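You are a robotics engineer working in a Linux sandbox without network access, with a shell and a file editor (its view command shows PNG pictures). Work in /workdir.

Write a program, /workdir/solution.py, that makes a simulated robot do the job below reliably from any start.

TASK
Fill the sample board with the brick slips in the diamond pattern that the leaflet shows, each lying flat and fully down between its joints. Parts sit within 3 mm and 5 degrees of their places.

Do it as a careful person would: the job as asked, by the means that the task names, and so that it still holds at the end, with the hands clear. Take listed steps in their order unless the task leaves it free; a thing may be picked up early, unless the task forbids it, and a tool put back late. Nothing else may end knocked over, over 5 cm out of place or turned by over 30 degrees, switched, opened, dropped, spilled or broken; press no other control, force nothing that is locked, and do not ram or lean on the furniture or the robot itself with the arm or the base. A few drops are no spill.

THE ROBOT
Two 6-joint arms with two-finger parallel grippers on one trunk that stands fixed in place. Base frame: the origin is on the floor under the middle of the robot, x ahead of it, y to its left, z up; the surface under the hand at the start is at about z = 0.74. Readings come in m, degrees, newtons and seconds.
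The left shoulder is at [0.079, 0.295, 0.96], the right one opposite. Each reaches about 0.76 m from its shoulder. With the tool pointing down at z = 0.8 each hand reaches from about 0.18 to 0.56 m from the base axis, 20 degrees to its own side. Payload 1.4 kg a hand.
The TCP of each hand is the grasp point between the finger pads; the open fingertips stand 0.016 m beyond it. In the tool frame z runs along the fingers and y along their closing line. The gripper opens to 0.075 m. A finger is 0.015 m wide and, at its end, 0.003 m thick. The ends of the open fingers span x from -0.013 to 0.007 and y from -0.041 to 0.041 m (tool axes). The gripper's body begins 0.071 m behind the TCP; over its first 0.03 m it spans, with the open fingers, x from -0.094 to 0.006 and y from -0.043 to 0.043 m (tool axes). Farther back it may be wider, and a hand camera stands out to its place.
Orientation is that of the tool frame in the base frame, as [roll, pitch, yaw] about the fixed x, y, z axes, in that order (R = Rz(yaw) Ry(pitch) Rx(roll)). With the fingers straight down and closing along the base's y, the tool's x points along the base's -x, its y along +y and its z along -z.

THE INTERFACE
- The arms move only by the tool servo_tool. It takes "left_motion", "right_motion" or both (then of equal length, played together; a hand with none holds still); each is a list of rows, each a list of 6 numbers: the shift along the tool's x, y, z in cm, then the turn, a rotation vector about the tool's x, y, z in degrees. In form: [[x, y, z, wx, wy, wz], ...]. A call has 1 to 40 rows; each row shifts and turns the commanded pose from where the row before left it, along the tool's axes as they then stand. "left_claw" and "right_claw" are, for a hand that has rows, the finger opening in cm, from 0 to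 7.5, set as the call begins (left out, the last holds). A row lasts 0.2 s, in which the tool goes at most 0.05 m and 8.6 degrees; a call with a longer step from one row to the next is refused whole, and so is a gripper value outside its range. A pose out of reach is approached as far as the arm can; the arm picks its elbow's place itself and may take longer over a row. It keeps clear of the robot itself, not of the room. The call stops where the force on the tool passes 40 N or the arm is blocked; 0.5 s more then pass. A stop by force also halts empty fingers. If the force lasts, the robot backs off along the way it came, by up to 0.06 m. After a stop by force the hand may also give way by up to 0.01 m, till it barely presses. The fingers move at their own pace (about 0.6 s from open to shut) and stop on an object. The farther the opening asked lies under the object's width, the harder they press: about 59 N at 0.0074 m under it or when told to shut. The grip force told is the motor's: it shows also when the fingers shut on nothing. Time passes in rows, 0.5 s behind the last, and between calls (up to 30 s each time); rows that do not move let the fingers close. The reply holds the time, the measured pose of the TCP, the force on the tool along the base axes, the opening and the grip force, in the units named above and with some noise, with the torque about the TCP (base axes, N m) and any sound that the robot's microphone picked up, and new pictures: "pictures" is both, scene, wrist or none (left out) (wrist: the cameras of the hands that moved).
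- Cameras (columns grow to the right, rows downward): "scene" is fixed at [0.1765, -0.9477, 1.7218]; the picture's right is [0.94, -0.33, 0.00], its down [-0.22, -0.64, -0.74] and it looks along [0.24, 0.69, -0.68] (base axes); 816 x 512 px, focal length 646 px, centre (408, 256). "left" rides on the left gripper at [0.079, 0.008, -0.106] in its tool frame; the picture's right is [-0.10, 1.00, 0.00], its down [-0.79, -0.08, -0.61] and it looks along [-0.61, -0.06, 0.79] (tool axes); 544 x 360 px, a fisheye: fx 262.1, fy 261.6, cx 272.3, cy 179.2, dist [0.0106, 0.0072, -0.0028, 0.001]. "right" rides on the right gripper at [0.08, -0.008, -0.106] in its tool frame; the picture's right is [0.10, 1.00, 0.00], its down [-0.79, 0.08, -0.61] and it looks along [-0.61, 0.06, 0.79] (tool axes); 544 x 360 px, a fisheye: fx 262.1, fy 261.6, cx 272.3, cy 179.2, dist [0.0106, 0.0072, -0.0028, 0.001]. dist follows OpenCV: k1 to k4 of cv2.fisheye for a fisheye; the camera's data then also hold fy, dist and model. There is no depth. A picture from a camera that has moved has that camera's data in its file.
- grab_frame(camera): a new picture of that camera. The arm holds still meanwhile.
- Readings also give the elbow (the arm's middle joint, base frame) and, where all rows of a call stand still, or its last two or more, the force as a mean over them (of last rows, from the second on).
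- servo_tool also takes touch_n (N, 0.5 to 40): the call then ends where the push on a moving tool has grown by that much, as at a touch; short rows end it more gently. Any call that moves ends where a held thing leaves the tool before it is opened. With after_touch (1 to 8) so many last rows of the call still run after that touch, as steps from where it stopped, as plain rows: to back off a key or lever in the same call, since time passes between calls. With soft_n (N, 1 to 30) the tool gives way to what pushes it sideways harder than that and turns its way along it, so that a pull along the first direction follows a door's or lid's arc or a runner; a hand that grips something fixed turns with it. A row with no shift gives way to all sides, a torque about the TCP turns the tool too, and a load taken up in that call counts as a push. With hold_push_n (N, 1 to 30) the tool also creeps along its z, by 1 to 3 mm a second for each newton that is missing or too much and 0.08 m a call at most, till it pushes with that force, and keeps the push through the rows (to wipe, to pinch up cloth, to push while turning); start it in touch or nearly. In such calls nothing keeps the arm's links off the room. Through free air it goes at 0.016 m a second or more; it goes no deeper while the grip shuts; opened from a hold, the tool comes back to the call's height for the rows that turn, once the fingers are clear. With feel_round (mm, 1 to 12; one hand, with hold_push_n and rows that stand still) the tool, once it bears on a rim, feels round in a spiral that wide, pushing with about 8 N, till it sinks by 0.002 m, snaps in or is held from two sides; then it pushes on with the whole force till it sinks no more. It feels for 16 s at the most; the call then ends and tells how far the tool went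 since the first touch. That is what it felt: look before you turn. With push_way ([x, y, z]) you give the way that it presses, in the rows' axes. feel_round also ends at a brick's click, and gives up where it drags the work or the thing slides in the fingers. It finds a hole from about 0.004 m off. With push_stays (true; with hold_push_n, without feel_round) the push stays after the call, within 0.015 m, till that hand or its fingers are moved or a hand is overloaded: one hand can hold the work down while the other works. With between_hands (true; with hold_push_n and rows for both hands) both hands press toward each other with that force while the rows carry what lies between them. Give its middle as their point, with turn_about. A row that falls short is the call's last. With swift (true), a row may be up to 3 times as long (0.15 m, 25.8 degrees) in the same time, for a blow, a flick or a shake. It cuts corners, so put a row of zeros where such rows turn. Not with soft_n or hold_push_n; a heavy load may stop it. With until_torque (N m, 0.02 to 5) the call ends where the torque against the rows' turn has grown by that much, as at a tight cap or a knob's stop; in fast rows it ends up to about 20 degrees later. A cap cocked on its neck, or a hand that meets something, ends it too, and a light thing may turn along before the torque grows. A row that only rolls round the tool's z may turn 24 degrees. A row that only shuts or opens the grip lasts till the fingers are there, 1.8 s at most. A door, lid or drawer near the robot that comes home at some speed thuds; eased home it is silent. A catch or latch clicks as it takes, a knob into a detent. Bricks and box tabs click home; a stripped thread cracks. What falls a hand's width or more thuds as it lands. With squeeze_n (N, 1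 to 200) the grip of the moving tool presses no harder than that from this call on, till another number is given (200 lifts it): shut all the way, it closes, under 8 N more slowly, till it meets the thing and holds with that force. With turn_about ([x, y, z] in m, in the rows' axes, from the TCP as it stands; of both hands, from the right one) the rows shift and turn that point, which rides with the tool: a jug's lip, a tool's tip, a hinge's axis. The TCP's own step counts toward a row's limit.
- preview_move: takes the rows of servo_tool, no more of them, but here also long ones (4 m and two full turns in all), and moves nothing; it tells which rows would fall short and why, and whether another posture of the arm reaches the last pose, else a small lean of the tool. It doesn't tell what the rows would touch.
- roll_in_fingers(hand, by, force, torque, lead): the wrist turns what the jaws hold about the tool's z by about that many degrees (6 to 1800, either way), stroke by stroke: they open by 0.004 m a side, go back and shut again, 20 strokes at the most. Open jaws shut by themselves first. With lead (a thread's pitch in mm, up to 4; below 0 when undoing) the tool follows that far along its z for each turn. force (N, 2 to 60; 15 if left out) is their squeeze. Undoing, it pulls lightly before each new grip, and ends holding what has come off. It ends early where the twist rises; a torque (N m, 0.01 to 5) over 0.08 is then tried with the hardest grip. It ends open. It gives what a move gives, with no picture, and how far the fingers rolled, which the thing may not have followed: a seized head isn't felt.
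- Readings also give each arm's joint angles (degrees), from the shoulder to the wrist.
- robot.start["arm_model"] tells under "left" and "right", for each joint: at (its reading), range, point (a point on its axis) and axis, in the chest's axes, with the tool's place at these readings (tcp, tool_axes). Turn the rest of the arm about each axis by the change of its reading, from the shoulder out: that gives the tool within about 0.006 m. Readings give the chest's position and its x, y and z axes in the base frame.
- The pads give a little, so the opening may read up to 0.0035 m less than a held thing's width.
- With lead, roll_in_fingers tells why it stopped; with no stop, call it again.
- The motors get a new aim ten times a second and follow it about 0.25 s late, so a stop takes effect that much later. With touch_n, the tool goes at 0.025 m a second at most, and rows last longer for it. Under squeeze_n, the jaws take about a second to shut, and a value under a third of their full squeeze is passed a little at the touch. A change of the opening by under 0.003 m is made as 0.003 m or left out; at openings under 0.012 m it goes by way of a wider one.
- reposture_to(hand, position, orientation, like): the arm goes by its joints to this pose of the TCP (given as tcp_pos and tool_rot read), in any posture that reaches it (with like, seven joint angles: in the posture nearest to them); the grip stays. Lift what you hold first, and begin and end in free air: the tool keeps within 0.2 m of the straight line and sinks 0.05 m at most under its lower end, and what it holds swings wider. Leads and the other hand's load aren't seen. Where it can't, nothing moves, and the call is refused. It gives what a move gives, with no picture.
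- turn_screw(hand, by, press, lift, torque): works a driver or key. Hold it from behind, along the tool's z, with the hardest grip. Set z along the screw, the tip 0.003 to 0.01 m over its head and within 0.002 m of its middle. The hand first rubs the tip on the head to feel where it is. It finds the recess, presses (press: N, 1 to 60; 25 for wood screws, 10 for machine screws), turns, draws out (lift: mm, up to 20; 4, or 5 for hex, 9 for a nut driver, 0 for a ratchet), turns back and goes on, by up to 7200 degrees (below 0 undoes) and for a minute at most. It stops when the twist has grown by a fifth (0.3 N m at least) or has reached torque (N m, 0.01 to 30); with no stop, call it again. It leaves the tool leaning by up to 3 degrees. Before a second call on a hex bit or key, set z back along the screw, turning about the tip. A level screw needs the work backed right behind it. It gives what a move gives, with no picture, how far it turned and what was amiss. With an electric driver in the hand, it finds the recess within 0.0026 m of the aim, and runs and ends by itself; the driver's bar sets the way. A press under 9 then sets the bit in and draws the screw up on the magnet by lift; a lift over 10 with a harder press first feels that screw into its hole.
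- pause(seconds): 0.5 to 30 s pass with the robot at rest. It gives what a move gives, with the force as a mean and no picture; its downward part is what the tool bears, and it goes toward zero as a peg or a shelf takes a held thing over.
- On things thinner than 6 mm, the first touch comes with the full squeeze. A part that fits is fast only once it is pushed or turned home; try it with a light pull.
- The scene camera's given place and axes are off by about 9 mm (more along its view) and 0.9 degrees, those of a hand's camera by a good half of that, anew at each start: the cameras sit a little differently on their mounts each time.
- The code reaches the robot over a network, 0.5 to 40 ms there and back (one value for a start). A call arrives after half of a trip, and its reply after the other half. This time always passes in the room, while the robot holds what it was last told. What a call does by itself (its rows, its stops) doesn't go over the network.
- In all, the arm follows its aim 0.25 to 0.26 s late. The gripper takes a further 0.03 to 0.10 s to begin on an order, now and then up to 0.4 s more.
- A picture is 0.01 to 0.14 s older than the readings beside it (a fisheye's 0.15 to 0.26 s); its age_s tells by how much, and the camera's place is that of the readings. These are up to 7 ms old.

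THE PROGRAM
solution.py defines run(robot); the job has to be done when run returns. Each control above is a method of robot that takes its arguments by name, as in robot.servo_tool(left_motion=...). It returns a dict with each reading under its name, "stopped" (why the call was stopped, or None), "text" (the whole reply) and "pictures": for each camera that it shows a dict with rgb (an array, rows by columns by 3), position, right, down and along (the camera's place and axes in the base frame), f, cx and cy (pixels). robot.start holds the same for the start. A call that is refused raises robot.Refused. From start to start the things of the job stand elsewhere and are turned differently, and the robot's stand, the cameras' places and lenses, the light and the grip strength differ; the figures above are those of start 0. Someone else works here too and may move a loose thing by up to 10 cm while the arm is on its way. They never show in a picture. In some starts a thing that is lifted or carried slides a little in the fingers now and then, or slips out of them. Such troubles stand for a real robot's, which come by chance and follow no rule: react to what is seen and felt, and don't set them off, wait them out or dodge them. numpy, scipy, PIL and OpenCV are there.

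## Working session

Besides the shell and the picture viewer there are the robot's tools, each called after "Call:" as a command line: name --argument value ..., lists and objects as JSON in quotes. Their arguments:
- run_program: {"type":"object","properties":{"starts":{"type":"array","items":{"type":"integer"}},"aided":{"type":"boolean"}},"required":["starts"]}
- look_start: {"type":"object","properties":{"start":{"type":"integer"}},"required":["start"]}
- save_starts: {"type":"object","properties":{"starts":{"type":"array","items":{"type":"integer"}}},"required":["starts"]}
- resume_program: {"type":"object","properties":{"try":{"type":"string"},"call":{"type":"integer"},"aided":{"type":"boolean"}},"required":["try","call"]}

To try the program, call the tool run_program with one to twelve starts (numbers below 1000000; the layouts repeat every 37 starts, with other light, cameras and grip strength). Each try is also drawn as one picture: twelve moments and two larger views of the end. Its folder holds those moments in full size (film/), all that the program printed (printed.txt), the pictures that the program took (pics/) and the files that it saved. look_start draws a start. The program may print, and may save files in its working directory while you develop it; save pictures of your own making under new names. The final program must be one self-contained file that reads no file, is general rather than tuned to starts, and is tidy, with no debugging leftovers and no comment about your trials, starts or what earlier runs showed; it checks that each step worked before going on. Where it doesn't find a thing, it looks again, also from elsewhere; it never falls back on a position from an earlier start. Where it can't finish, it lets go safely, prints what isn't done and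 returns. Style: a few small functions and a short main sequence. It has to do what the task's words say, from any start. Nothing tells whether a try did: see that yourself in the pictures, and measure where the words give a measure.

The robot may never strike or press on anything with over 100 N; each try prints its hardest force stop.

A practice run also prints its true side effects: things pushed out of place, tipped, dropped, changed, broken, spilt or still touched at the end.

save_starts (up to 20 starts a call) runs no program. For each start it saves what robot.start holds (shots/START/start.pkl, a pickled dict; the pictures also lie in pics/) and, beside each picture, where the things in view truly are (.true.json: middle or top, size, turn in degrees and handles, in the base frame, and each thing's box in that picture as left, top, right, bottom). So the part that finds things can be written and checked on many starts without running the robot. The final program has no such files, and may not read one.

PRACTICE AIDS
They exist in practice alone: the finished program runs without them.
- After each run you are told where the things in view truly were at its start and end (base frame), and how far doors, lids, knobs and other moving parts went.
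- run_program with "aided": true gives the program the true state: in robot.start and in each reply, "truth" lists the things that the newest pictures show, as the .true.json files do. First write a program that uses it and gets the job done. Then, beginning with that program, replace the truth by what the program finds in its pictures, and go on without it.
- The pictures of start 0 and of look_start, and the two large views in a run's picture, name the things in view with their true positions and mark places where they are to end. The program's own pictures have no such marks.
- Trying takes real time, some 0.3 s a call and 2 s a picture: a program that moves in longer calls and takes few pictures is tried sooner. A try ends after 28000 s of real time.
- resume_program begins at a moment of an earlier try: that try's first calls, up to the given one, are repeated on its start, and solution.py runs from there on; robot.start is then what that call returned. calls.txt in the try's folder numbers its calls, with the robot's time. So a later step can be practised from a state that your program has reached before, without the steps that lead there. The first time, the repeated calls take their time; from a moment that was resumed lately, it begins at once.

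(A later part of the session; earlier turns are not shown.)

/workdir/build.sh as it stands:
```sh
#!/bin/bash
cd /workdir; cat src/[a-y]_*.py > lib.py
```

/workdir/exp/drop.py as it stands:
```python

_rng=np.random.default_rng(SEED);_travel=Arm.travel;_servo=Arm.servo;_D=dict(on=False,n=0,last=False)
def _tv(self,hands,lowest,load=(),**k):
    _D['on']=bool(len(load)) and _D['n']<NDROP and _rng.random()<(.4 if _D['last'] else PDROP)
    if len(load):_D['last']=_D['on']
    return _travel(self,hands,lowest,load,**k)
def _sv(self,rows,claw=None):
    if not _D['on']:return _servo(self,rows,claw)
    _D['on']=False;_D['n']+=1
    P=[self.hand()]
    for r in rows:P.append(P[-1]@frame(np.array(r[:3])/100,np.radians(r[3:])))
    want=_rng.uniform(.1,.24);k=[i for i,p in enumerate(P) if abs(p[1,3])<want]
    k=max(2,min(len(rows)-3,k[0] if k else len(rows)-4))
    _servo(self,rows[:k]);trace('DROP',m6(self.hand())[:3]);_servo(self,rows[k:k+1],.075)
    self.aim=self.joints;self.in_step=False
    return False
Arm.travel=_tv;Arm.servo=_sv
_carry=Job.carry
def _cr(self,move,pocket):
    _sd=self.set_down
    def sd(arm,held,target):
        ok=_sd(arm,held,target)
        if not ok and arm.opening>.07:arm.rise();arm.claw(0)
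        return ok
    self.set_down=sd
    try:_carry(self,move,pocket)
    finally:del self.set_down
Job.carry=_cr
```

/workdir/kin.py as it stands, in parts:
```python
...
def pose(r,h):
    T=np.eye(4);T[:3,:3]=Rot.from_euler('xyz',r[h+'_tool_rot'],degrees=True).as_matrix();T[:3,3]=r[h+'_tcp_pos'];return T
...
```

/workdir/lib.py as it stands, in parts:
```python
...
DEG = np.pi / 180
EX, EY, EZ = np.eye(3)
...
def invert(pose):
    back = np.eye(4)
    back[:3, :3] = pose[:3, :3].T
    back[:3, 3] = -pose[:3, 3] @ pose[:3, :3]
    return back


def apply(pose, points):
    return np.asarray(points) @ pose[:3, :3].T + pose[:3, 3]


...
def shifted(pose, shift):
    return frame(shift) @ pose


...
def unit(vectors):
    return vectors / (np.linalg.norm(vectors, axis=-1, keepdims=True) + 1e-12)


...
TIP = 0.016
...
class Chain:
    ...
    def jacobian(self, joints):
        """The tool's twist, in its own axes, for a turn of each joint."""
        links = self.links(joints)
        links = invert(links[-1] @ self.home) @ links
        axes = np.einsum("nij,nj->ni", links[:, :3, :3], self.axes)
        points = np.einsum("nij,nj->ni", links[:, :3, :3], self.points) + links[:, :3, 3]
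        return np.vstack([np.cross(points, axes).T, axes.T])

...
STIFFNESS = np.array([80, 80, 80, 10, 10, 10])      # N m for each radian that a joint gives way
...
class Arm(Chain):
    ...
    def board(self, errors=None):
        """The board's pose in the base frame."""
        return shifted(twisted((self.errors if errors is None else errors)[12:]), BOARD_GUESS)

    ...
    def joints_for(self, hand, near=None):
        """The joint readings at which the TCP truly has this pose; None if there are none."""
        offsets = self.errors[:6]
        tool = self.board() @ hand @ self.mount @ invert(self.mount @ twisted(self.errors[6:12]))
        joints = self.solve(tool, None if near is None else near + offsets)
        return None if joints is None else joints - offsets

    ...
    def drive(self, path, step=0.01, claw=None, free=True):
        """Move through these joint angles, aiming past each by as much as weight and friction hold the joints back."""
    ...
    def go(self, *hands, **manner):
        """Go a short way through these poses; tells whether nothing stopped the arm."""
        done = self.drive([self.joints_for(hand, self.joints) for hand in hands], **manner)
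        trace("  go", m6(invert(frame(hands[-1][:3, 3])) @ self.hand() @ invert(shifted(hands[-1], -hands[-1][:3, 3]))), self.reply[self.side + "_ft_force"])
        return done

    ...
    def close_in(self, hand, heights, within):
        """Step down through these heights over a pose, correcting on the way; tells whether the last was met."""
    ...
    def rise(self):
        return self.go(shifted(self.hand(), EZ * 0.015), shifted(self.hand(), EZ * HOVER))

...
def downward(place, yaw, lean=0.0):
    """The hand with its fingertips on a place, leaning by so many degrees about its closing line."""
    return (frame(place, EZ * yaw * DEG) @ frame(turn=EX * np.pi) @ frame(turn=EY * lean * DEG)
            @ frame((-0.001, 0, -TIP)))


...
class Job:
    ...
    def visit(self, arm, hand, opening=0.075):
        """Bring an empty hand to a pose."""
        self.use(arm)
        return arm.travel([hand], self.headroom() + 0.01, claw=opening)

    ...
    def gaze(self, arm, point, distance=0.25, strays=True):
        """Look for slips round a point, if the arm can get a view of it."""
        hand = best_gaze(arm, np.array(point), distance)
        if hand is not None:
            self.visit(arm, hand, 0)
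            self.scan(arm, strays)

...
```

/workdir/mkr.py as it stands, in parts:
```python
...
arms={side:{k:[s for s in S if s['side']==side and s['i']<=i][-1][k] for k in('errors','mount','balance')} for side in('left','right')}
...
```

Call:
resume_program --try "014_start47" --call 380 --aided true

```text
start 47: the program ran to its end; ended at 893 s after 98 calls; force stops 0; side effects: none; picture: runs/016_start47/film.png
truly, at the start (base frame, m): red brick slip middle [0.687, -0.214, 0.75], turned -73.0 degrees; yellow brick slip middle [0.448, 0.475, 0.75], turned -97.0 degrees; red brick slip middle [0.333, -0.364, 0.75], turned -98.0 degrees; red half slip middle [0.638, -0.341, 0.75], turned -106.0 degrees; grey brick slip middle [0.435, 0.323, 0.75], turned -108.0 degrees; grey brick slip middle [0.449, -0.224, 0.75], turned -89.0 degrees; red half slip middle [0.596, 0.466, 0.75], turned -89.0 degrees; grey brick slip middle [0.435, -0.354, 0.75], turned -105.0 degrees; grey brick slip middle [0.554, -0.218, 0.75], turned -79.0 degrees; red half slip middle [0.532, -0.371, 0.75], turned 134.0 degrees; grey brick slip middle [0.608, 0.301, 0.75], turned -96.0 degrees; grey brick slip middle [0.362, -0.219, 0.75], turned -88.0 degrees; red half slip middle [0.525, 0.457, 0.75], turned -92.0 degrees; red brick slip middle [0.526, 0.305, 0.75], turned -79.0 degrees; yellow brick slip middle [0.322, 0.306, 0.75], turned -103.0 degrees; red brick slip middle [0.33, 0.48, 0.75], turned -68.0 degrees
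truly, at the end (base frame, m): red brick slip middle [0.668, -0.215, 0.75], turned -73.0 degrees; yellow brick slip middle [0.596, 0.05, 0.762], turned 90.0 degrees; red brick slip middle [0.595, -0.06, 0.762], turned -90.0 degrees; red half slip middle [0.416, 0.188, 0.762], turned -90.0 degrees; grey brick slip middle [0.536, 0.104, 0.762], turned 90.0 degrees; grey brick slip middle [0.475, -0.06, 0.762], turned 90.0 degrees; red half slip middle [0.416, -0.088, 0.762], turned -90.0 degrees; grey brick slip middle [0.415, -0.004, 0.762], turned 90.0 degrees; red half slip middle [0.535, -0.087, 0.762], turned 90.0 degrees; grey brick slip middle [0.476, 0.16, 0.762], turned -90.0 degrees; grey brick slip middle [0.415, 0.104, 0.762], turned -90.0 degrees; red half slip middle [0.535, 0.187, 0.762], turned -90.0 degrees; red brick slip middle [0.596, 0.16, 0.762], turned 90.0 degrees; yellow brick slip middle [0.354, 0.049, 0.762], turned -90.0 degrees; red brick slip middle [0.355, -0.06, 0.762], turned -90.0 degrees; sample board middle [0.475, 0.05, 0.753], turned -90.0 degrees
ide); the commanded pose is now the measured one
  d 0.016 1 tip [-8.6  0.7  5.9] slip [-4.  0.  0.] -73.0 0 [-0.6, -0.1, 0.0] stopped in row 30 (right hand): the arm was blocked (hand on something outside); the commanded pose is now the measured one
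TRY 0 10 6 35 [  7.9  72.6  40.1  32.   90.2   2.9]
  d 0 0 tip [-8.1  0.5 -3.6] slip [ 0.  0.  0.] -73.0 0 [-4.8, -2.0, 11.6] None
  d 0 0.5 tip [-2.5  0.1  2.6] slip [ 0.  0.  0.] -73.0 0 [-1.5, -0.5, -0.2] stopped in row 37 (right hand): the arm was blocked (hand on something outside); the commanded pose is now the measured one
  d 0 1 tip [-4.7 -0.1  2. ] slip [-1.  0.  0.] -73.0 0 [-3.2, -1.0, 0.6] stopped in row 37 (right hand): the arm was blocked (hand on something outside); the commanded pose is now the measured one
  d 0.008 1 tip [-8.4 -0.6  2.9] slip [-3.  0.  0.] -73.0 0 [-1.3, -0.9, 0.2] stopped in row 38 (right hand): the arm was blocked (hand on something outside); the commanded pose is now the measured one
  d 0.016 1 tip [-16.2  -1.2   3.4] slip [-10.  -1.   0.] -73.0 0 [-0.1, 0.1, 0.3] stopped in row 39 (right hand): the arm was blocked (hand on something outside); the commanded pose is now the measured one
TRY -0.008 7 4.5 35 [  8.   65.8  53.9  25.   90.2   2.9]
  d 0 0 tip [-8.9 -0.3 -2.2] slip [ 0.  0.  0.] -73.0 0 [-2.9, -0.4, 10.7] None
  d 0 0.5 tip [-9.3 -0.7 -2.6] slip [ 0.  0.  0.] -73.0 0 [0.2, -0.2, 11.1] None
  d 0 1 tip [-11.2  -0.3  -3.6] slip [ 0.  0.  0.] -73.0 0 [0.9, -0.6, 11.0] None
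  d 0.008 1 tip [-4.2 -0.6  2.9] slip [ 0.  0.  0.] -73.0 0 [-1.0, 0.0, 0.6] stopped in row 34 (right hand): the arm was blocked (hand on something outside); the commanded pose is now the measured one
  d 0.016 1 tip [-9.5 -0.6  2.8] slip [-4.  0.  0.] -73.0 0 [-1.2, -0.6, 0.6] stopped in row 31 (right hand): the arm was blocked (hand on something outside); the commanded pose is now the measured one
TRY 0.012 7 4.5 35 [  8.   71.8  41.7  31.2  90.2   2.9]
  d 0 0 tip [-7.  -0.  -2.6] slip [ 0.  0.  0.] -73.0 0 [-4.6, -1.1, 9.0] None
  d 0 0.5 tip [-8.   0.1 -2.7] slip [ 0.  0.  0.] -73.0 0 [1.7, -1.3, 9.8] None
  d 0 1 tip [-10.9  -1.8  -3.7] slip [ 0.  0.  0.] -73.0 0 [1.6, 0.0, 8.9] None
  d 0.008 1 tip [-14.6  -0.9  -3.5] slip [ 0.  0.  0.] -73.0 0 [4.8, 0.9, 8.9] None
  d 0.016 1 tip [-10.4  -1.6   3.4] slip [-1.  0.  0.] -73.0 0 [-0.6, 0.3, -0.7] stopped in row 36 (right hand): the arm was blocked (hand on something outside); the commanded pose is now the measured one
TRY 0 5 3.5 25 None
```

```bash
cd /workdir && head -8 runs/016_start47/printed.txt | cut -c1-200; cat > exp/drag1.py <<'E'

def true_slip(robot,arm,near):
    T=[t for t in robot.grab_frame(camera='scene')['truth']]+[t for t in robot.grab_frame(camera=arm.side)['truth']]
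    t=min(T,key=lambda t:np.linalg.norm(np.array(t['centre'])-near));return np.array(t['centre']),t['yaw'],t['tilt']
def exp(job,robot):
    arm=job.arms[1];c=np.array([.687,-.214,.75])
    for off,N,pull,along in((0.006,7,4.5,0),(0.006,4,3,0),(0.006,5.5,0,0),(0.006,5.5,6,0),(.014,5.5,4,0),(0.006,5.5,4,.03)):
        job.gaze(arm,apply(invert(arm.board()),c),.22,False);slip=job.loose[0]
        out=unit((apply(arm.board(),slip.pose[:3,3])-arm.points[0])*(1,1,0))@arm.board()[:3,:3];yaw=np.degrees(np.arctan2(-out[1],-out[0]))
        lean=35 if downward(np.zeros(3),yaw,35)[0,2]>0 else -35
        hand=downward(apply(slip.pose,(along,0,.01))+out*(off+.004),yaw,lean)
        j=arm.joints_for(hand);print('TRY',off,N,pull,along,None if j is None else j[2]/DEG,c*1e3)
        if j is None or j[2]<18*DEG:continue
        job.visit(arm,shifted(hand,EZ*.025),0);arm.close_in(hand,[.012],.002);c,_,tilt=true_slip(robot,arm,c);c0=c;path=[]
        for d,f in((0,0),(0,1),(.01,1),(.02,1),(.03,1),(.04,1)):
            h=shifted(hand,-out*d);F=-out*pull*f-N*EZ;j=arm.joints_for(h,arm.joints);p=F@h[:3,:3]
            path.append(j+np.r_[p,np.cross(EZ*TIP,p)]@arm.jacobian(j)/STIFFNESS)
        arm.drive(path,step=.006,free=False)
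        c,y,tilt=true_slip(robot,arm,c)
        print('  tip',(apply(arm.hand(),EZ*TIP)-apply(hand,EZ*TIP))*1e3,'slip',(c-c0)*1e3,y,tilt,arm.reply['right_ft_force'],(arm.reply['stopped'] or '')[:60])
        arm.rise();c,y,tilt=true_slip(robot,arm,c);back=.68-c[0]
        if back>.004:
            h=downward(slip.pose[:3,3]+(c-c0)-out*.04,yaw,lean);job.visit(arm,shifted(h,EZ*.04),0);arm.go(shifted(h,EZ*.015));arm.go(h);arm.go(shifted(h,out*(.015+back)),step=.005,free=False);arm.go(h,free=False);arm.rise();c,y,tilt=true_slip(robot,arm,c)
E
python mkr.py 014_start47 382 exp/drag1.py
```

```text
TRY 0 7 4.5 35 [  8.   74.8  36.1  33.8  90.2   2.9]
  d 0 0 tip [-5.8  0.5 -0.6] slip [ 1.  0.  0.] -73.0 0 [-2.9, -0.6, 8.8] None
  d 0 0.5 tip [-6.4  0.9 -1.3] slip [ 1.  0.  0.] -73.0 0 [-0.1, 0.1, 11.5] None
  d 0 1 tip [-3.2  1.2  3.3] slip [ 1.  0.  0.] -73.0 0 [-2.8, -0.8, 0.0] stopped in row 33 (right hand): the arm was blocked (hand on something outside); the commanded pose is now the measured one
  d 0.008 1 tip [-2.7  1.   4.6] slip [ 0.  0.  0.] -73.0 0 [-2.1, 0.4, 0.0] stopped in row 28 (right hand): the arm was blocked (hand on something outside); the commanded pose is now the measured one
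  d 0.016 1 tip [-8.6  0.7  5.9] slip [-4.  0.  0.] -73.0 0 [-0.6, -0.1, 0.0] stopped in row 30 (right hand): the arm was blocked (hand on something outside); the commanded pose is now the measured on
TRY 0 10 6 35 [  7.9  72.6  40.1  32.   90.2   2.9]
  d 0 0 tip [-8.1  0.5 -3.6] slip [ 0.  0.  0.] -73.0 0 [-4.8, -2.0, 11.6] None
```

Call:
resume_program --try "014_start47" --call 380 --aided true

```text
start 47: the program ran to its end; ended at 893 s after 127 calls; force stops 0; side effects: none; picture: runs/017_start47/film.png
truly, at the start (base frame, m): red brick slip middle [0.687, -0.214, 0.75], turned -73.0 degrees; yellow brick slip middle [0.448, 0.475, 0.75], turned -97.0 degrees; red brick slip middle [0.333, -0.364, 0.75], turned -98.0 degrees; red half slip middle [0.638, -0.341, 0.75], turned -106.0 degrees; grey brick slip middle [0.435, 0.323, 0.75], turned -108.0 degrees; grey brick slip middle [0.449, -0.224, 0.75], turned -89.0 degrees; red half slip middle [0.596, 0.466, 0.75], turned -89.0 degrees; grey brick slip middle [0.435, -0.354, 0.75], turned -105.0 degrees; grey brick slip middle [0.554, -0.218, 0.75], turned -79.0 degrees; red half slip middle [0.532, -0.371, 0.75], turned 134.0 degrees; grey brick slip middle [0.608, 0.301, 0.75], turned -96.0 degrees; grey brick slip middle [0.362, -0.219, 0.75], turned -88.0 degrees; red half slip middle [0.525, 0.457, 0.75], turned -92.0 degrees; red brick slip middle [0.526, 0.305, 0.75], turned -79.0 degrees; yellow brick slip middle [0.322, 0.306, 0.75], turned -103.0 degrees; red brick slip middle [0.33, 0.48, 0.75], turned -68.0 degrees
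truly, at the end (base frame, m): red brick slip middle [0.679, -0.199, 0.75], turned -73.0 degrees; yellow brick slip middle [0.596, 0.05, 0.762], turned 90.0 degrees; red brick slip middle [0.595, -0.06, 0.762], turned -90.0 degrees; grey brick slip middle [0.536, 0.104, 0.762], turned 90.0 degrees; grey brick slip middle [0.475, -0.06, 0.762], turned 90.0 degrees; red half slip middle [0.416, -0.088, 0.762], turned -90.0 degrees; grey brick slip middle [0.415, -0.004, 0.762], turned 90.0 degrees; grey brick slip middle [0.535, -0.006, 0.762], turned 90.0 degrees; red half slip middle [0.535, -0.087, 0.762], turned 90.0 degrees; grey brick slip middle [0.415, 0.104, 0.762], turned -90.0 degrees; red half slip middle [0.535, 0.187, 0.762], turned -90.0 degrees; red brick slip middle [0.596, 0.16, 0.762], turned 90.0 degrees; yellow brick slip middle [0.354, 0.049, 0.762], turned -90.0 degrees; red brick slip middle [0.355, -0.06, 0.762], turned -90.0 degrees; sample board middle [0.475, 0.05, 0.753], turned -90.0 degrees; leaflet middle [0.802, 0.105, 0.873], turned -75.0 degrees
TRY 0.006 7 4.5 0 27.03204795395639 [ 687. -214.  750.]
  tip [-46.9  -4.5  -1.5] slip [-33.  -4.   0.] -73.0 0 [5.4, 0.9, 6.0] 
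TRY 0.006 4 3 0 34.55791733492484 [ 682. -210.  750.]
  tip [-42.5  -4.2   0.8] slip [-21.  -3.   0.] -78.0 0 [3.2, 0.3, 4.6] 
TRY 0.006 5.5 0 0 38.19739465756455 [ 679. -210.  750.]
  tip [-34.5  -4.6  -0. ] slip [-8. -1.  0.] -78.0 0 [4.6, 0.9, 2.3] 
TRY 0.006 5.5 6 0 36.015671953203956 [ 680. -209.  750.]
  tip [-55.   -6.   -1.8] slip [-39.  -5.   0.] -78.0 0 [4.8, 1.4, 6.4] 
TRY 0.014 5.5 4 0 22.79746859552829 [ 681. -207.  750.]
  tip [-49.6  -6.1  -0.7] slip [-27.  -4.   0.] -82.0 0 [5.6, 0.2, 5.0] 
TRY 0.006 5.5 4 0.03 35.54416053095453 [ 679. -207.  750.]
  tip [-46.2  -4.7  -1.5] slip [-26.  -1.   0.] -66.0 0 [4.1, 0.5, 5.1]
```

```bash
cd /workdir && ls && ls src exp && wc -l src/*.py && cat mk.sh build.sh mkd.sh odd.sh tr.sh
```

```text
an1.py
an10.py
an11.py
an12.py
an13.py
an14.py
an15.py
an16.py
an17.py
an18.py
an19.py
an2.py
an20.py
an3.py
an4.py
an5.py
an6.py
an7.py
an8.py
an9.py
bf.py
boards.pkl
build.sh
cal.pkl
dbg.py
ed.py
ev.py
ev2.py
ev3.py
ev4.py
ev5.py
exp
finger.pkl
fit0.pkl
home.pkl
kin.py
lay.py
lib.py
mk.sh
mkd.sh
mkr.py
odd.sh
pics
reach.py
runs
shots
show.py
sim.py
solution.py
src
src_old
src_v1
start0
t.py
t2.py
tk.py
tr.sh
v
exp:
drag1.py
drop.py
e1.py
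e2.py
e3.py
e4.py
rec.py

src:
a_geom.py
b_view.py
c_models.py
d_chain.py
e_finding.py
f_arm.py
g_plan.py
h_job.py
   70 src/a_geom.py
  151 src/b_view.py
  136 src/c_models.py
   69 src/d_chain.py
  195 src/e_finding.py
  221 src/f_arm.py
  153 src/g_plan.py
  311 src/h_job.py
 1306 total
#!/bin/bash
cd /workdir; ./build.sh; cat lib.py exp/rec.py > solution.py; python -c "import ast;ast.parse(open('solution.py').read())"
#!/bin/bash
cd /workdir; cat src/[a-y]_*.py > lib.py
#!/bin/bash
cd /workdir; ./mk.sh; echo "SEED,NDROP,PDROP=$1,$2,$3" >> solution.py; cat exp/drop.py >> solution.py
#!/bin/bash
for r in "$@"; do echo "== $r"; /workdir/tr.sh $r 0 9999 170 | awk '/STOPPED|GONE|NOPICK|NOSETTING|SEARCH|ASIDE|DOUBTED|INSPECT|nudge|Slide|DROP|DRAG|cpu|True, .[lr]|inf/ || (/DOWN/ && ($3>3 || $4>0))'; done
#!/bin/bash
grep -v "^ *[0-9]* \(  go\|board\|width\|setting\|held\)" /workdir/runs/$1/trace.txt | sed 's/array//g; s/  */ /g' | awk -v a=${2:-0} -v b=${3:-9999} '$1>=a && $1<=b' | cut -c1-${4:-150}
```

```bash
cd /workdir && cat src/f_arm.py src/g_plan.py
```

```text
# ---------------------------------------------------------------- an arm that learns its errors

BOARD_GUESS = np.array([0.4, 0.0, 0.762])
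# What may be off, and what changes from look to look: six joints, the camera's mount, the board's pose.
ERROR_SPREAD = np.r_[np.radians([1, 1.5, 1.5, 4, 4, 4]), [0.003] * 3, [0.6 * DEG] * 3, 0.2, 0.2, 0.01, [0.4 * DEG] * 2, 0.3]
JITTER = np.r_[[0.15 * DEG] * 6, [0.0004] * 3, [0.05 * DEG] * 3, np.zeros(6)]
# How far each joint trails its command, and how much farther for each metre that the arm is stretched out.
FRICTION, FRICTION_BY_REACH = np.radians([[0.11, 0.05, 0.24, 0.15, 0.14, 0.13], [0, 1.45, 0, 0, 0, 0]])
STIFFNESS = np.array([80, 80, 80, 10, 10, 10])      # N m for each radian that a joint gives way
STILL = [[0.0] * 6]
HOVER = 0.05
STAND_FRONT, STAND_TOP = 0.167, 0.878       # the robot keeps its hands out of the stand that it is built on


class Arm(Chain):
    """An arm in the board's frame."""

    def __init__(self, robot, side):
        super().__init__(robot.start, side)
        self.robot, self.side, self.sign = robot, side, 1 if side == "left" else -1
        self.mount = invert(read_pose(robot.start, side)) @ View(robot.start["pictures"][side]).read_pose
        self.errors, self.lasting, self.doubt = np.zeros(18), np.zeros(18), np.diag(ERROR_SPREAD ** 2)
        self.aim, self.sag, self.slack = self.zero, np.zeros(6), np.zeros(6)
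        self.balance, self.in_step = 1.0, True
        self.note(robot.start)

    def note(self, reply):
        self.reply, self.opening = reply, reply[self.side + "_grip_width"]
        coarse = np.radians(reply[self.side + "_joint angles"])[JOINTS]
        fine = self.solve(read_pose(reply, self.side), coarse)
        self.joints = coarse if fine is None else fine

    def board(self, errors=None):
        """The board's pose in the base frame."""
        return shifted(twisted((self.errors if errors is None else errors)[12:]), BOARD_GUESS)

    def camera(self, joints=None, errors=None):
        joints, errors = self.joints if joints is None else joints, self.errors if errors is None else errors
        return invert(self.board(errors)) @ self.tool(joints + errors[:6]) @ self.mount @ twisted(errors[6:12])

    def hand(self, joints=None):
        """The true pose of the TCP."""
        return self.camera(joints) @ invert(self.mount)

    def joints_for(self, hand, near=None):
        """The joint readings at which the TCP truly has this pose; None if there are none."""
        offsets = self.errors[:6]
        tool = self.board() @ hand @ self.mount @ invert(self.mount @ twisted(self.errors[6:12]))
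        joints = self.solve(tool, None if near is None else near + offsets)
        return None if joints is None else joints - offsets

    def expected_board(self, errors):
        """The board's pose in the camera's frame, and how it changes with each error."""
        camera = self.camera(errors=errors)
        slopes = [twist(camera @ invert(self.camera(errors=errors + 1e-6 * e))) / 1e-6 for e in np.eye(18)]
        return invert(camera), np.array(slopes).T

    def board_doubt(self):
        slopes = self.expected_board(self.errors)[1]
        return slopes @ (self.doubt + np.diag(JITTER ** 2)) @ slopes.T

    def learn(self, fit):
        """Take a sight of the board into the errors, as an iterated Kalman filter does."""
        doubt = self.doubt + np.diag((0.2 * JITTER) ** 2)
        total = doubt + np.diag(JITTER ** 2)
        for _ in range(4):
            pose, slopes = self.expected_board(self.errors)
            weights = slopes.T @ np.linalg.inv(slopes @ total @ slopes.T + fit.cov)
            news = weights @ (twist(invert(pose) @ fit.pose) + slopes @ (self.errors - self.lasting))
            self.errors = self.lasting + total @ news
        self.lasting = self.lasting + doubt @ news
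        doubt = doubt - doubt @ weights @ slopes @ doubt
        self.doubt = (doubt + doubt.T) / 2

    def picture(self):
        return self.robot.grab_frame(camera=self.side)["pictures"][self.side]

    def fit_fingers(self):
        """Find where the camera truly sits by the fingers' outline; tells whether that was seen."""
        view, outline = View(self.picture()), finger_outline(self.opening)
        fit = align(view, invert(self.mount), lambda pose: outline, doubt_of(6, 0.4))
        fit = align(view, fit.pose, lambda pose: outline, doubt_of(1.5, 0.3))
        if support(fit) > 0.7:
            self.mount = invert(fit.pose)
        return support(fit) > 0.7

    def view(self):
        """A new picture, with the hand's own parts ruled out."""
        view = View(self.picture(), self.balance)
        view.cover([apply(invert(self.mount), solid) for solid in hand_solids(self.opening)])
        return view

    def strain(self, hand, opening, rise=0.04):
        """How near a pose, and the way up from it, come to the arm's limits: 0 if at ease, inf if beyond them."""
        if np.linalg.norm(apply(self.board(), hand[:3, 3]) - self.points[1]) > 0.76:
            return np.inf
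        raised = self.joints_for(shifted(hand, EZ * rise))
        joints = None if raised is None else self.joints_for(hand, raised)
        if joints is None:
            return np.inf
        room = np.minimum(joints - self.limits[0], self.limits[1] - joints) - 4 * DEG
        room[2] = min(raised[2], joints[2]) - 26 * DEG
        points = apply(self.tool(joints), hand_points(opening))
        gap = np.maximum(points[:, 0] - STAND_FRONT, points[:, 2] - STAND_TOP).min()
        ease = np.r_[room / np.radians([8, 8, 20, 8, 8, 8]), gap / 0.006]
        return np.inf if ease.min() < 0 else np.clip(1 - ease, 0, 1).sum()

    def call(self, control, **orders):
        """Make a move; tells whether it ran through."""
        try:
            self.note(control(**orders))
        except self.robot.Refused as refusal:
            print("A move was refused:", refusal)
            return False
        if self.reply["stopped"] or "out of reach" in self.reply["text"]:
            trace("STOPPED", self.reply["stopped"], [line for line in self.reply["text"].split("\n") if "of reach" in line])
            self.in_step = False
        return not self.reply["stopped"]

    def servo(self, rows, claw=None):
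        """Play rows, in as many calls as they need; tells whether they ran through."""
        for first in range(0, len(rows), 40):
            orders = {self.side + "_motion": rows[first:first + 40]}
            if claw is not None:
                orders[self.side + "_claw"] = 100 * claw
            if not self.call(self.robot.servo_tool, **orders):
                self.aim = self.joints
                return False
        return True

    def reposture(self, position, orientation, **posture):
        """Go to a pose as it is read, which also makes the commanded pose known."""
        if self.call(self.robot.reposture_to, hand=self.side, position=position, orientation=orientation, **posture):
            self.aim, self.in_step = self.solve(pose_at(position, orientation), self.joints), True
            self.sag, self.slack = self.aim - self.joints, np.zeros(6)

    def get_in_step(self):
        """After a move that fell short, the commanded pose is only roughly known: command the present one."""
        if not self.in_step:
            self.reposture(*(self.reply[self.side + key] for key in ("_tcp_pos", "_tool_rot")),
                           like=self.reply[self.side + "_joint angles"])

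    def drive(self, path, step=0.01, claw=None, free=True):
        """Move through these joint angles, aiming past each by as much as weight and friction hold the joints back."""
        if any(goal is None for goal in path):
            return False
        rows, joints = [], self.joints
        for goal in path:
            way = np.clip((goal - joints) / (0.08 * DEG), -1, 1)
            friction = FRICTION + FRICTION_BY_REACH * np.linalg.norm(self.tool(goal)[:2, 3] - self.points[0, :2])
            self.slack = self.slack + np.abs(way) * (np.sign(way) * friction - self.slack)
            lead = self.sag + self.slack
            start = joints + lead if not rows else self.aim
            rows = (rows or self.rows(self.aim, start, 0.01)) + self.rows(start, goal + lead, step)
            self.aim, joints = goal + lead, goal
        if not self.servo(rows + STILL, claw):
            return False
        if free:
            sag = self.aim - self.joints - self.slack
            self.sag = sag / max(1, np.linalg.norm(self.jacobian(self.joints)[:3] @ sag) / 0.025, np.abs(sag).max() / (7 * DEG))
        return True

    def miss(self, hand):
        """How far the ends of a slip between the fingers are from where this pose has them; height counts less."""
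        points = np.array([[-0.04, 0, 0.02], [0.04, 0, 0.02]])
        return np.linalg.norm((apply(self.hand(), points) - apply(hand, points)) * (1, 1, 0.4), axis=1).max()

    def go(self, *hands, **manner):
        """Go a short way through these poses; tells whether nothing stopped the arm."""
        done = self.drive([self.joints_for(hand, self.joints) for hand in hands], **manner)
        trace("  go", m6(invert(frame(hands[-1][:3, 3])) @ self.hand() @ invert(shifted(hands[-1], -hands[-1][:3, 3]))), self.reply[self.side + "_ft_force"])
        return done

    def drag(self, hand, way):
        """Press down with the fingertips at a pose and go along a way, aiming off by as much as the joints give."""
        path, pull = [], 4.5 * unit(way)
        for share, force in [(0, -7 * EZ)] + [(share, pull - 7 * EZ) for share in np.linspace(0, 1, 6)]:
            joints, push = self.joints_for(shifted(hand, share * way), self.joints), force @ hand[:3, :3]
            if joints is not None:
                path.append(joints + np.r_[push, np.cross(EZ * TIP, push)] @ self.jacobian(joints) / STIFFNESS)
        self.drive(path, step=0.006, free=False)
        trace("DRAG", m6(invert(shifted(hand, way)) @ self.hand()), (self.hand()[:3, 3] - hand[:3, 3]) * 1000, way * 1000, self.reply[self.side + "_ft_force"])

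    def close_in(self, hand, heights, within):
        """Step down through these heights over a pose, correcting on the way; tells whether the last was met."""
        for i, height in enumerate(heights + heights[-1:] * 3):
            goal = shifted(hand, EZ * height)
            if not self.go(goal):
                return False
            if i + 1 >= len(heights) and self.miss(goal) < within:
                break
        return self.miss(goal) < 3 * within

    def cleared(self, joints, points, lowest):
        """These joint angles, changed so that points of the hand stay above a height and in front of the stand."""
        hand, read = self.hand(joints), apply(self.tool(joints), hand_points(self.opening))
        up = max(0, lowest - apply(hand, points)[:, 2].min())
        ahead = max([0, *(STAND_FRONT + 0.006 - read[read[:, 2] + up < STAND_TOP + 0.006, 0])])
        moved = self.joints_for(shifted(hand, (ahead, 0, up)), joints)
        return np.clip(joints if moved is None else moved, *(self.limits + [[3 * DEG], [-3 * DEG]]))

    def travel(self, hands, lowest, load=(), **manner):
        """Go a long way through poses, keeping the hand and the points of its load above a height."""
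        self.get_in_step()
        points, path = np.vstack([hand_points(self.opening), *load]), [self.joints]
        for hand in hands:
            goal = self.joints_for(hand)
            if goal is not None:
                path += list(np.linspace(path[-1], goal, 2 + int(np.abs(goal - path[-1]).max() / (12 * DEG)))[1:])
        path[:-1] = [self.cleared(joints, points, lowest) for joints in path[:-1]]
        done = goal is not None and self.drive(path, step=0.035, **manner)
        self.get_in_step()
        return done

    def rise(self):
        return self.go(shifted(self.hand(), EZ * 0.015), shifted(self.hand(), EZ * HOVER))

    def claw(self, opening):
        return self.servo(STILL * 3, claw=opening)


# ---------------------------------------------------------------- choosing grips and moves

# A slip to carry: how it lies in the hand, the hand's pose and opening to take it, and where it is to lie.
Carry = namedtuple("Carry", "arm slip hand opening held target")
# A slip to slide under the shut fingertips: the hand's pose on its face, and the way to go.
Slide = namedtuple("Slide", "arm slip hand way")
NO_MOVE = (np.inf, None)
LABEL = frame(EZ * FULL[2], EZ * 90 * DEG)  # where a slip is passed from one grip to another
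ABOUT_TURN = frame(turn=EZ * np.pi)
TABLE_BOX = (frame(EZ * (TABLE - 0.106)), np.array([1, 1, 0.1]))
# All the room that the leaflet's easel may take up behind the board.
EASEL_BOX = (frame((0.19, 0, TABLE), EY * 27 * DEG) @ frame((0.1, 0, 0.14)), np.array([0.1, 0.28, 0.16]))


def downward(place, yaw, lean=0.0):
    """The hand with its fingertips on a place, leaning by so many degrees about its closing line."""
    return (frame(place, EZ * yaw * DEG) @ frame(turn=EX * np.pi) @ frame(turn=EY * lean * DEG)
            @ frame((-0.001, 0, -TIP)))


def at_start(move):
    """Whether the hand is about where the move begins."""
    away = twist(invert(move.arm.hand()) @ shifted(move.hand, EZ * HOVER))
    return np.linalg.norm(away[:3]) < 0.03 and np.linalg.norm(away[3:]) < 30 * DEG


def cheapest(options):
    return min(options, key=lambda option: option[0], default=NO_MOVE)


def least_strain(arm, options, opening):
    """Of hand poses, each with a cost, the one for which that cost and the arm's strain are least."""
    best = NO_MOVE
    for cost, hand in sorted(options, key=lambda option: option[0]):
        if cost < best[0]:
            best = cheapest([best, (cost + arm.strain(hand, opening), hand)])
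    return best


def span(held):
    """The width of a held slip between the fingers."""
    return 2 * np.abs(np.rint(held.pose[1, :3])) @ SIZE[held.kind]


def near_easel(hand, opening):
    points = apply(hand, hand_points(opening))
    return touches(points[points[:, 2] > 0.025], [EASEL_BOX])


def grips(kind):
    """The ways in which a slip may lie in the hand, each with a cost, the best first."""
    options = []
    for lean, depth, yaw in itertools.product((0, -12, 12, -24, 24, -33, 33), (0.013, 0.008), (0, 90)):
        if yaw == 0 or kind == "half":
            hand = downward(EZ * (SIZE[kind][2] - depth + 0.005 * abs(np.sin(lean * DEG))), yaw, lean)
            options.append(((lean / 28) ** 2 + 1.5 * (depth < 0.01) + 0.2 * (yaw > 0), Slip(kind, invert(hand))))
    return sorted(options, key=lambda option: option[0])


def best_pick(arm, slip, held, obstacles):
    """The cost, pose and opening of the hand that takes a slip into this grip."""
    for extra, room in ((0, 0.016), (1, 0.007)):
        opening, options = span(held) + room, []
        for turn, tilt in itertools.product((np.eye(4), ABOUT_TURN), (0, -8, 8)):
            tilted = frame(EZ * TIP, EX * tilt * DEG) @ frame(-EZ * TIP)
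            hand = slip.pose @ turn @ invert(held.pose) @ tilted
            if not touches(apply(hand, hand_points(opening)), obstacles) and not near_easel(hand, opening):
                options.append((extra + abs(tilt) / 8, hand))
        if options:
            return least_strain(arm, options, opening) + (opening,)
    return np.inf, None, None


def best_setting(arm, held, target):
    """The cost and pose of the hand that sets a held slip down: flat or, for reach, with one edge first."""
    options = []
    for turn, side, tilt in itertools.product((np.eye(4), ABOUT_TURN), (-1, 1), (0, 6, 12, 20, 28)):
        across = side * np.rint(held.pose[1, :3]) * (1, 1, 0)
        low_edge = SIZE[held.kind] * (across - EZ)
        tipped = frame(low_edge - across * tilt * 6e-5, np.cross(EZ, across) * tilt * DEG) @ frame(-low_edge)
        hand = target @ turn @ tipped @ invert(held.pose)
        if apply(hand, hand_points(0.05)[72:])[:, 2].min() > 0.025:
            options.append((tilt / 8, hand))
    return least_strain(arm, options, span(held) + 0.007)


def obstacles_for(slip, slips):
    others = [other for other in slips if other is not slip]
    return slip_boxes(others, 0.0015) + [BOARD_BOX, TABLE_BOX]


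def best_carry(arm, choices, target, slips):
    """The cheapest way for an arm to carry one of the slips, each with a cost, to a target."""
    best = NO_MOVE
    for grip_cost, held in grips(choices[0][1].kind):
        if grip_cost + cheapest(choices)[0] >= best[0]:
            break
        grip_cost += best_setting(arm, held, target)[0]
        for cost, slip in choices:
            if grip_cost + cost < best[0]:
                pick_cost, hand, opening = best_pick(arm, slip, held, obstacles_for(slip, slips))
                best = cheapest([best, (grip_cost + cost + pick_cost, Carry(arm, slip, hand, opening, held, target))])
    return best


def fingertip_holds(arm, slip):
    """The best few poses in which an arm can set the shut fingertips on a slip's face, each with a cost."""
    out = (apply(arm.board(), slip.pose[:3, 3]) - arm.points[0]) @ arm.board()[:3, :3]
    yaw, options = np.degrees(np.arctan2(-out[1], -out[0])), []
    for spot in ((0, 0), (0, 0.6), (0, -0.6), (0.6, 0), (-0.6, 0)):
        for lean, swing in itertools.product((0, -15, 15, -25, 25, -35, 35), (0, -30, 30, -60, 60)):
            hand = downward(apply(slip.pose, SIZE[slip.kind] * (*spot, 1)), yaw + swing, lean)
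            cost = (lean / 28) ** 2 + (swing / 60) ** 2 + any(spot) + near_easel(hand, 0) + arm.strain(hand, 0, 0.02)
            options += [(cost, hand)] * int(cost < np.inf)
        if sum(cost < 1 for cost, _ in options) >= 3:
            break
    return sorted(options, key=lambda option: option[0])[:6]


def best_slide(arm, slip, way, holds):
    """The cost and move by which an arm slides a slip along a way."""
    cost, hand = least_strain(arm, [(cost, shifted(hand, way)) for cost, hand in holds], 0)
    return NO_MOVE if cost == np.inf else (cost, Slide(arm, slip, shifted(hand, -way), way))


def best_fetch(arm, slip, slips):
    """The cheapest slide over the table that brings a slip to where the arm can take it."""
    best, held, obstacles = NO_MOVE, grips(slip.kind)[0][1], obstacles_for(slip, slips)
    holds = fingertip_holds(arm, slip)
    for length, angle in itertools.product((0.05, 0.08, 0.11, 0.15), np.radians(np.arange(0, 360, 22.5))):
        way, cost = length * np.array([np.cos(angle), np.sin(angle), 0]), 10 * length + cheapest(holds)[0]
        stages = [Slip(slip.kind, shifted(slip.pose, share * way)) for share in (0.4, 0.7, 1, 1.15)]
        cost += sum(touches(face_points(stage, -0.003) - EZ * 0.01, obstacles) for stage in stages)
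        if cost < best[0] and not on_board(stages[-1]) and abs(stages[-1].pose[1, 3]) < 0.52:
            cost += best_pick(arm, stages[2], held, obstacles)[0] + min(1, best_pick(arm, stages[1], held, obstacles)[0])
            if cost < best[0]:
                slide_cost, slide = best_slide(arm, slip, way, holds)
                best = cheapest([best, (cost + slide_cost - cheapest(holds)[0], slide)])
    return best


def best_gaze(arm, point, distance):
    """The hand's pose from which the camera looks down on a point, past the shut fingers."""
    sight = unit(np.array([-0.3, 0, 1]))
    options = []
    for yaw, lean, slant in itertools.product((90, -90, 135, -135, 180), (17, 0), (0, 15, 30, -20)):
        hand = frame(turn=-EY * slant * DEG) @ downward(np.zeros(3), yaw, lean)
        hand = shifted(hand, point - apply(hand, arm.mount[:3, 3] + distance * sight))
        if not near_easel(hand, 0):
            options.append((3 * (1 + (hand[:3, :3] @ sight)[2]) + 0.1 * (yaw != 90 * arm.sign), hand))
    return least_strain(arm, options, 0)[1]
```

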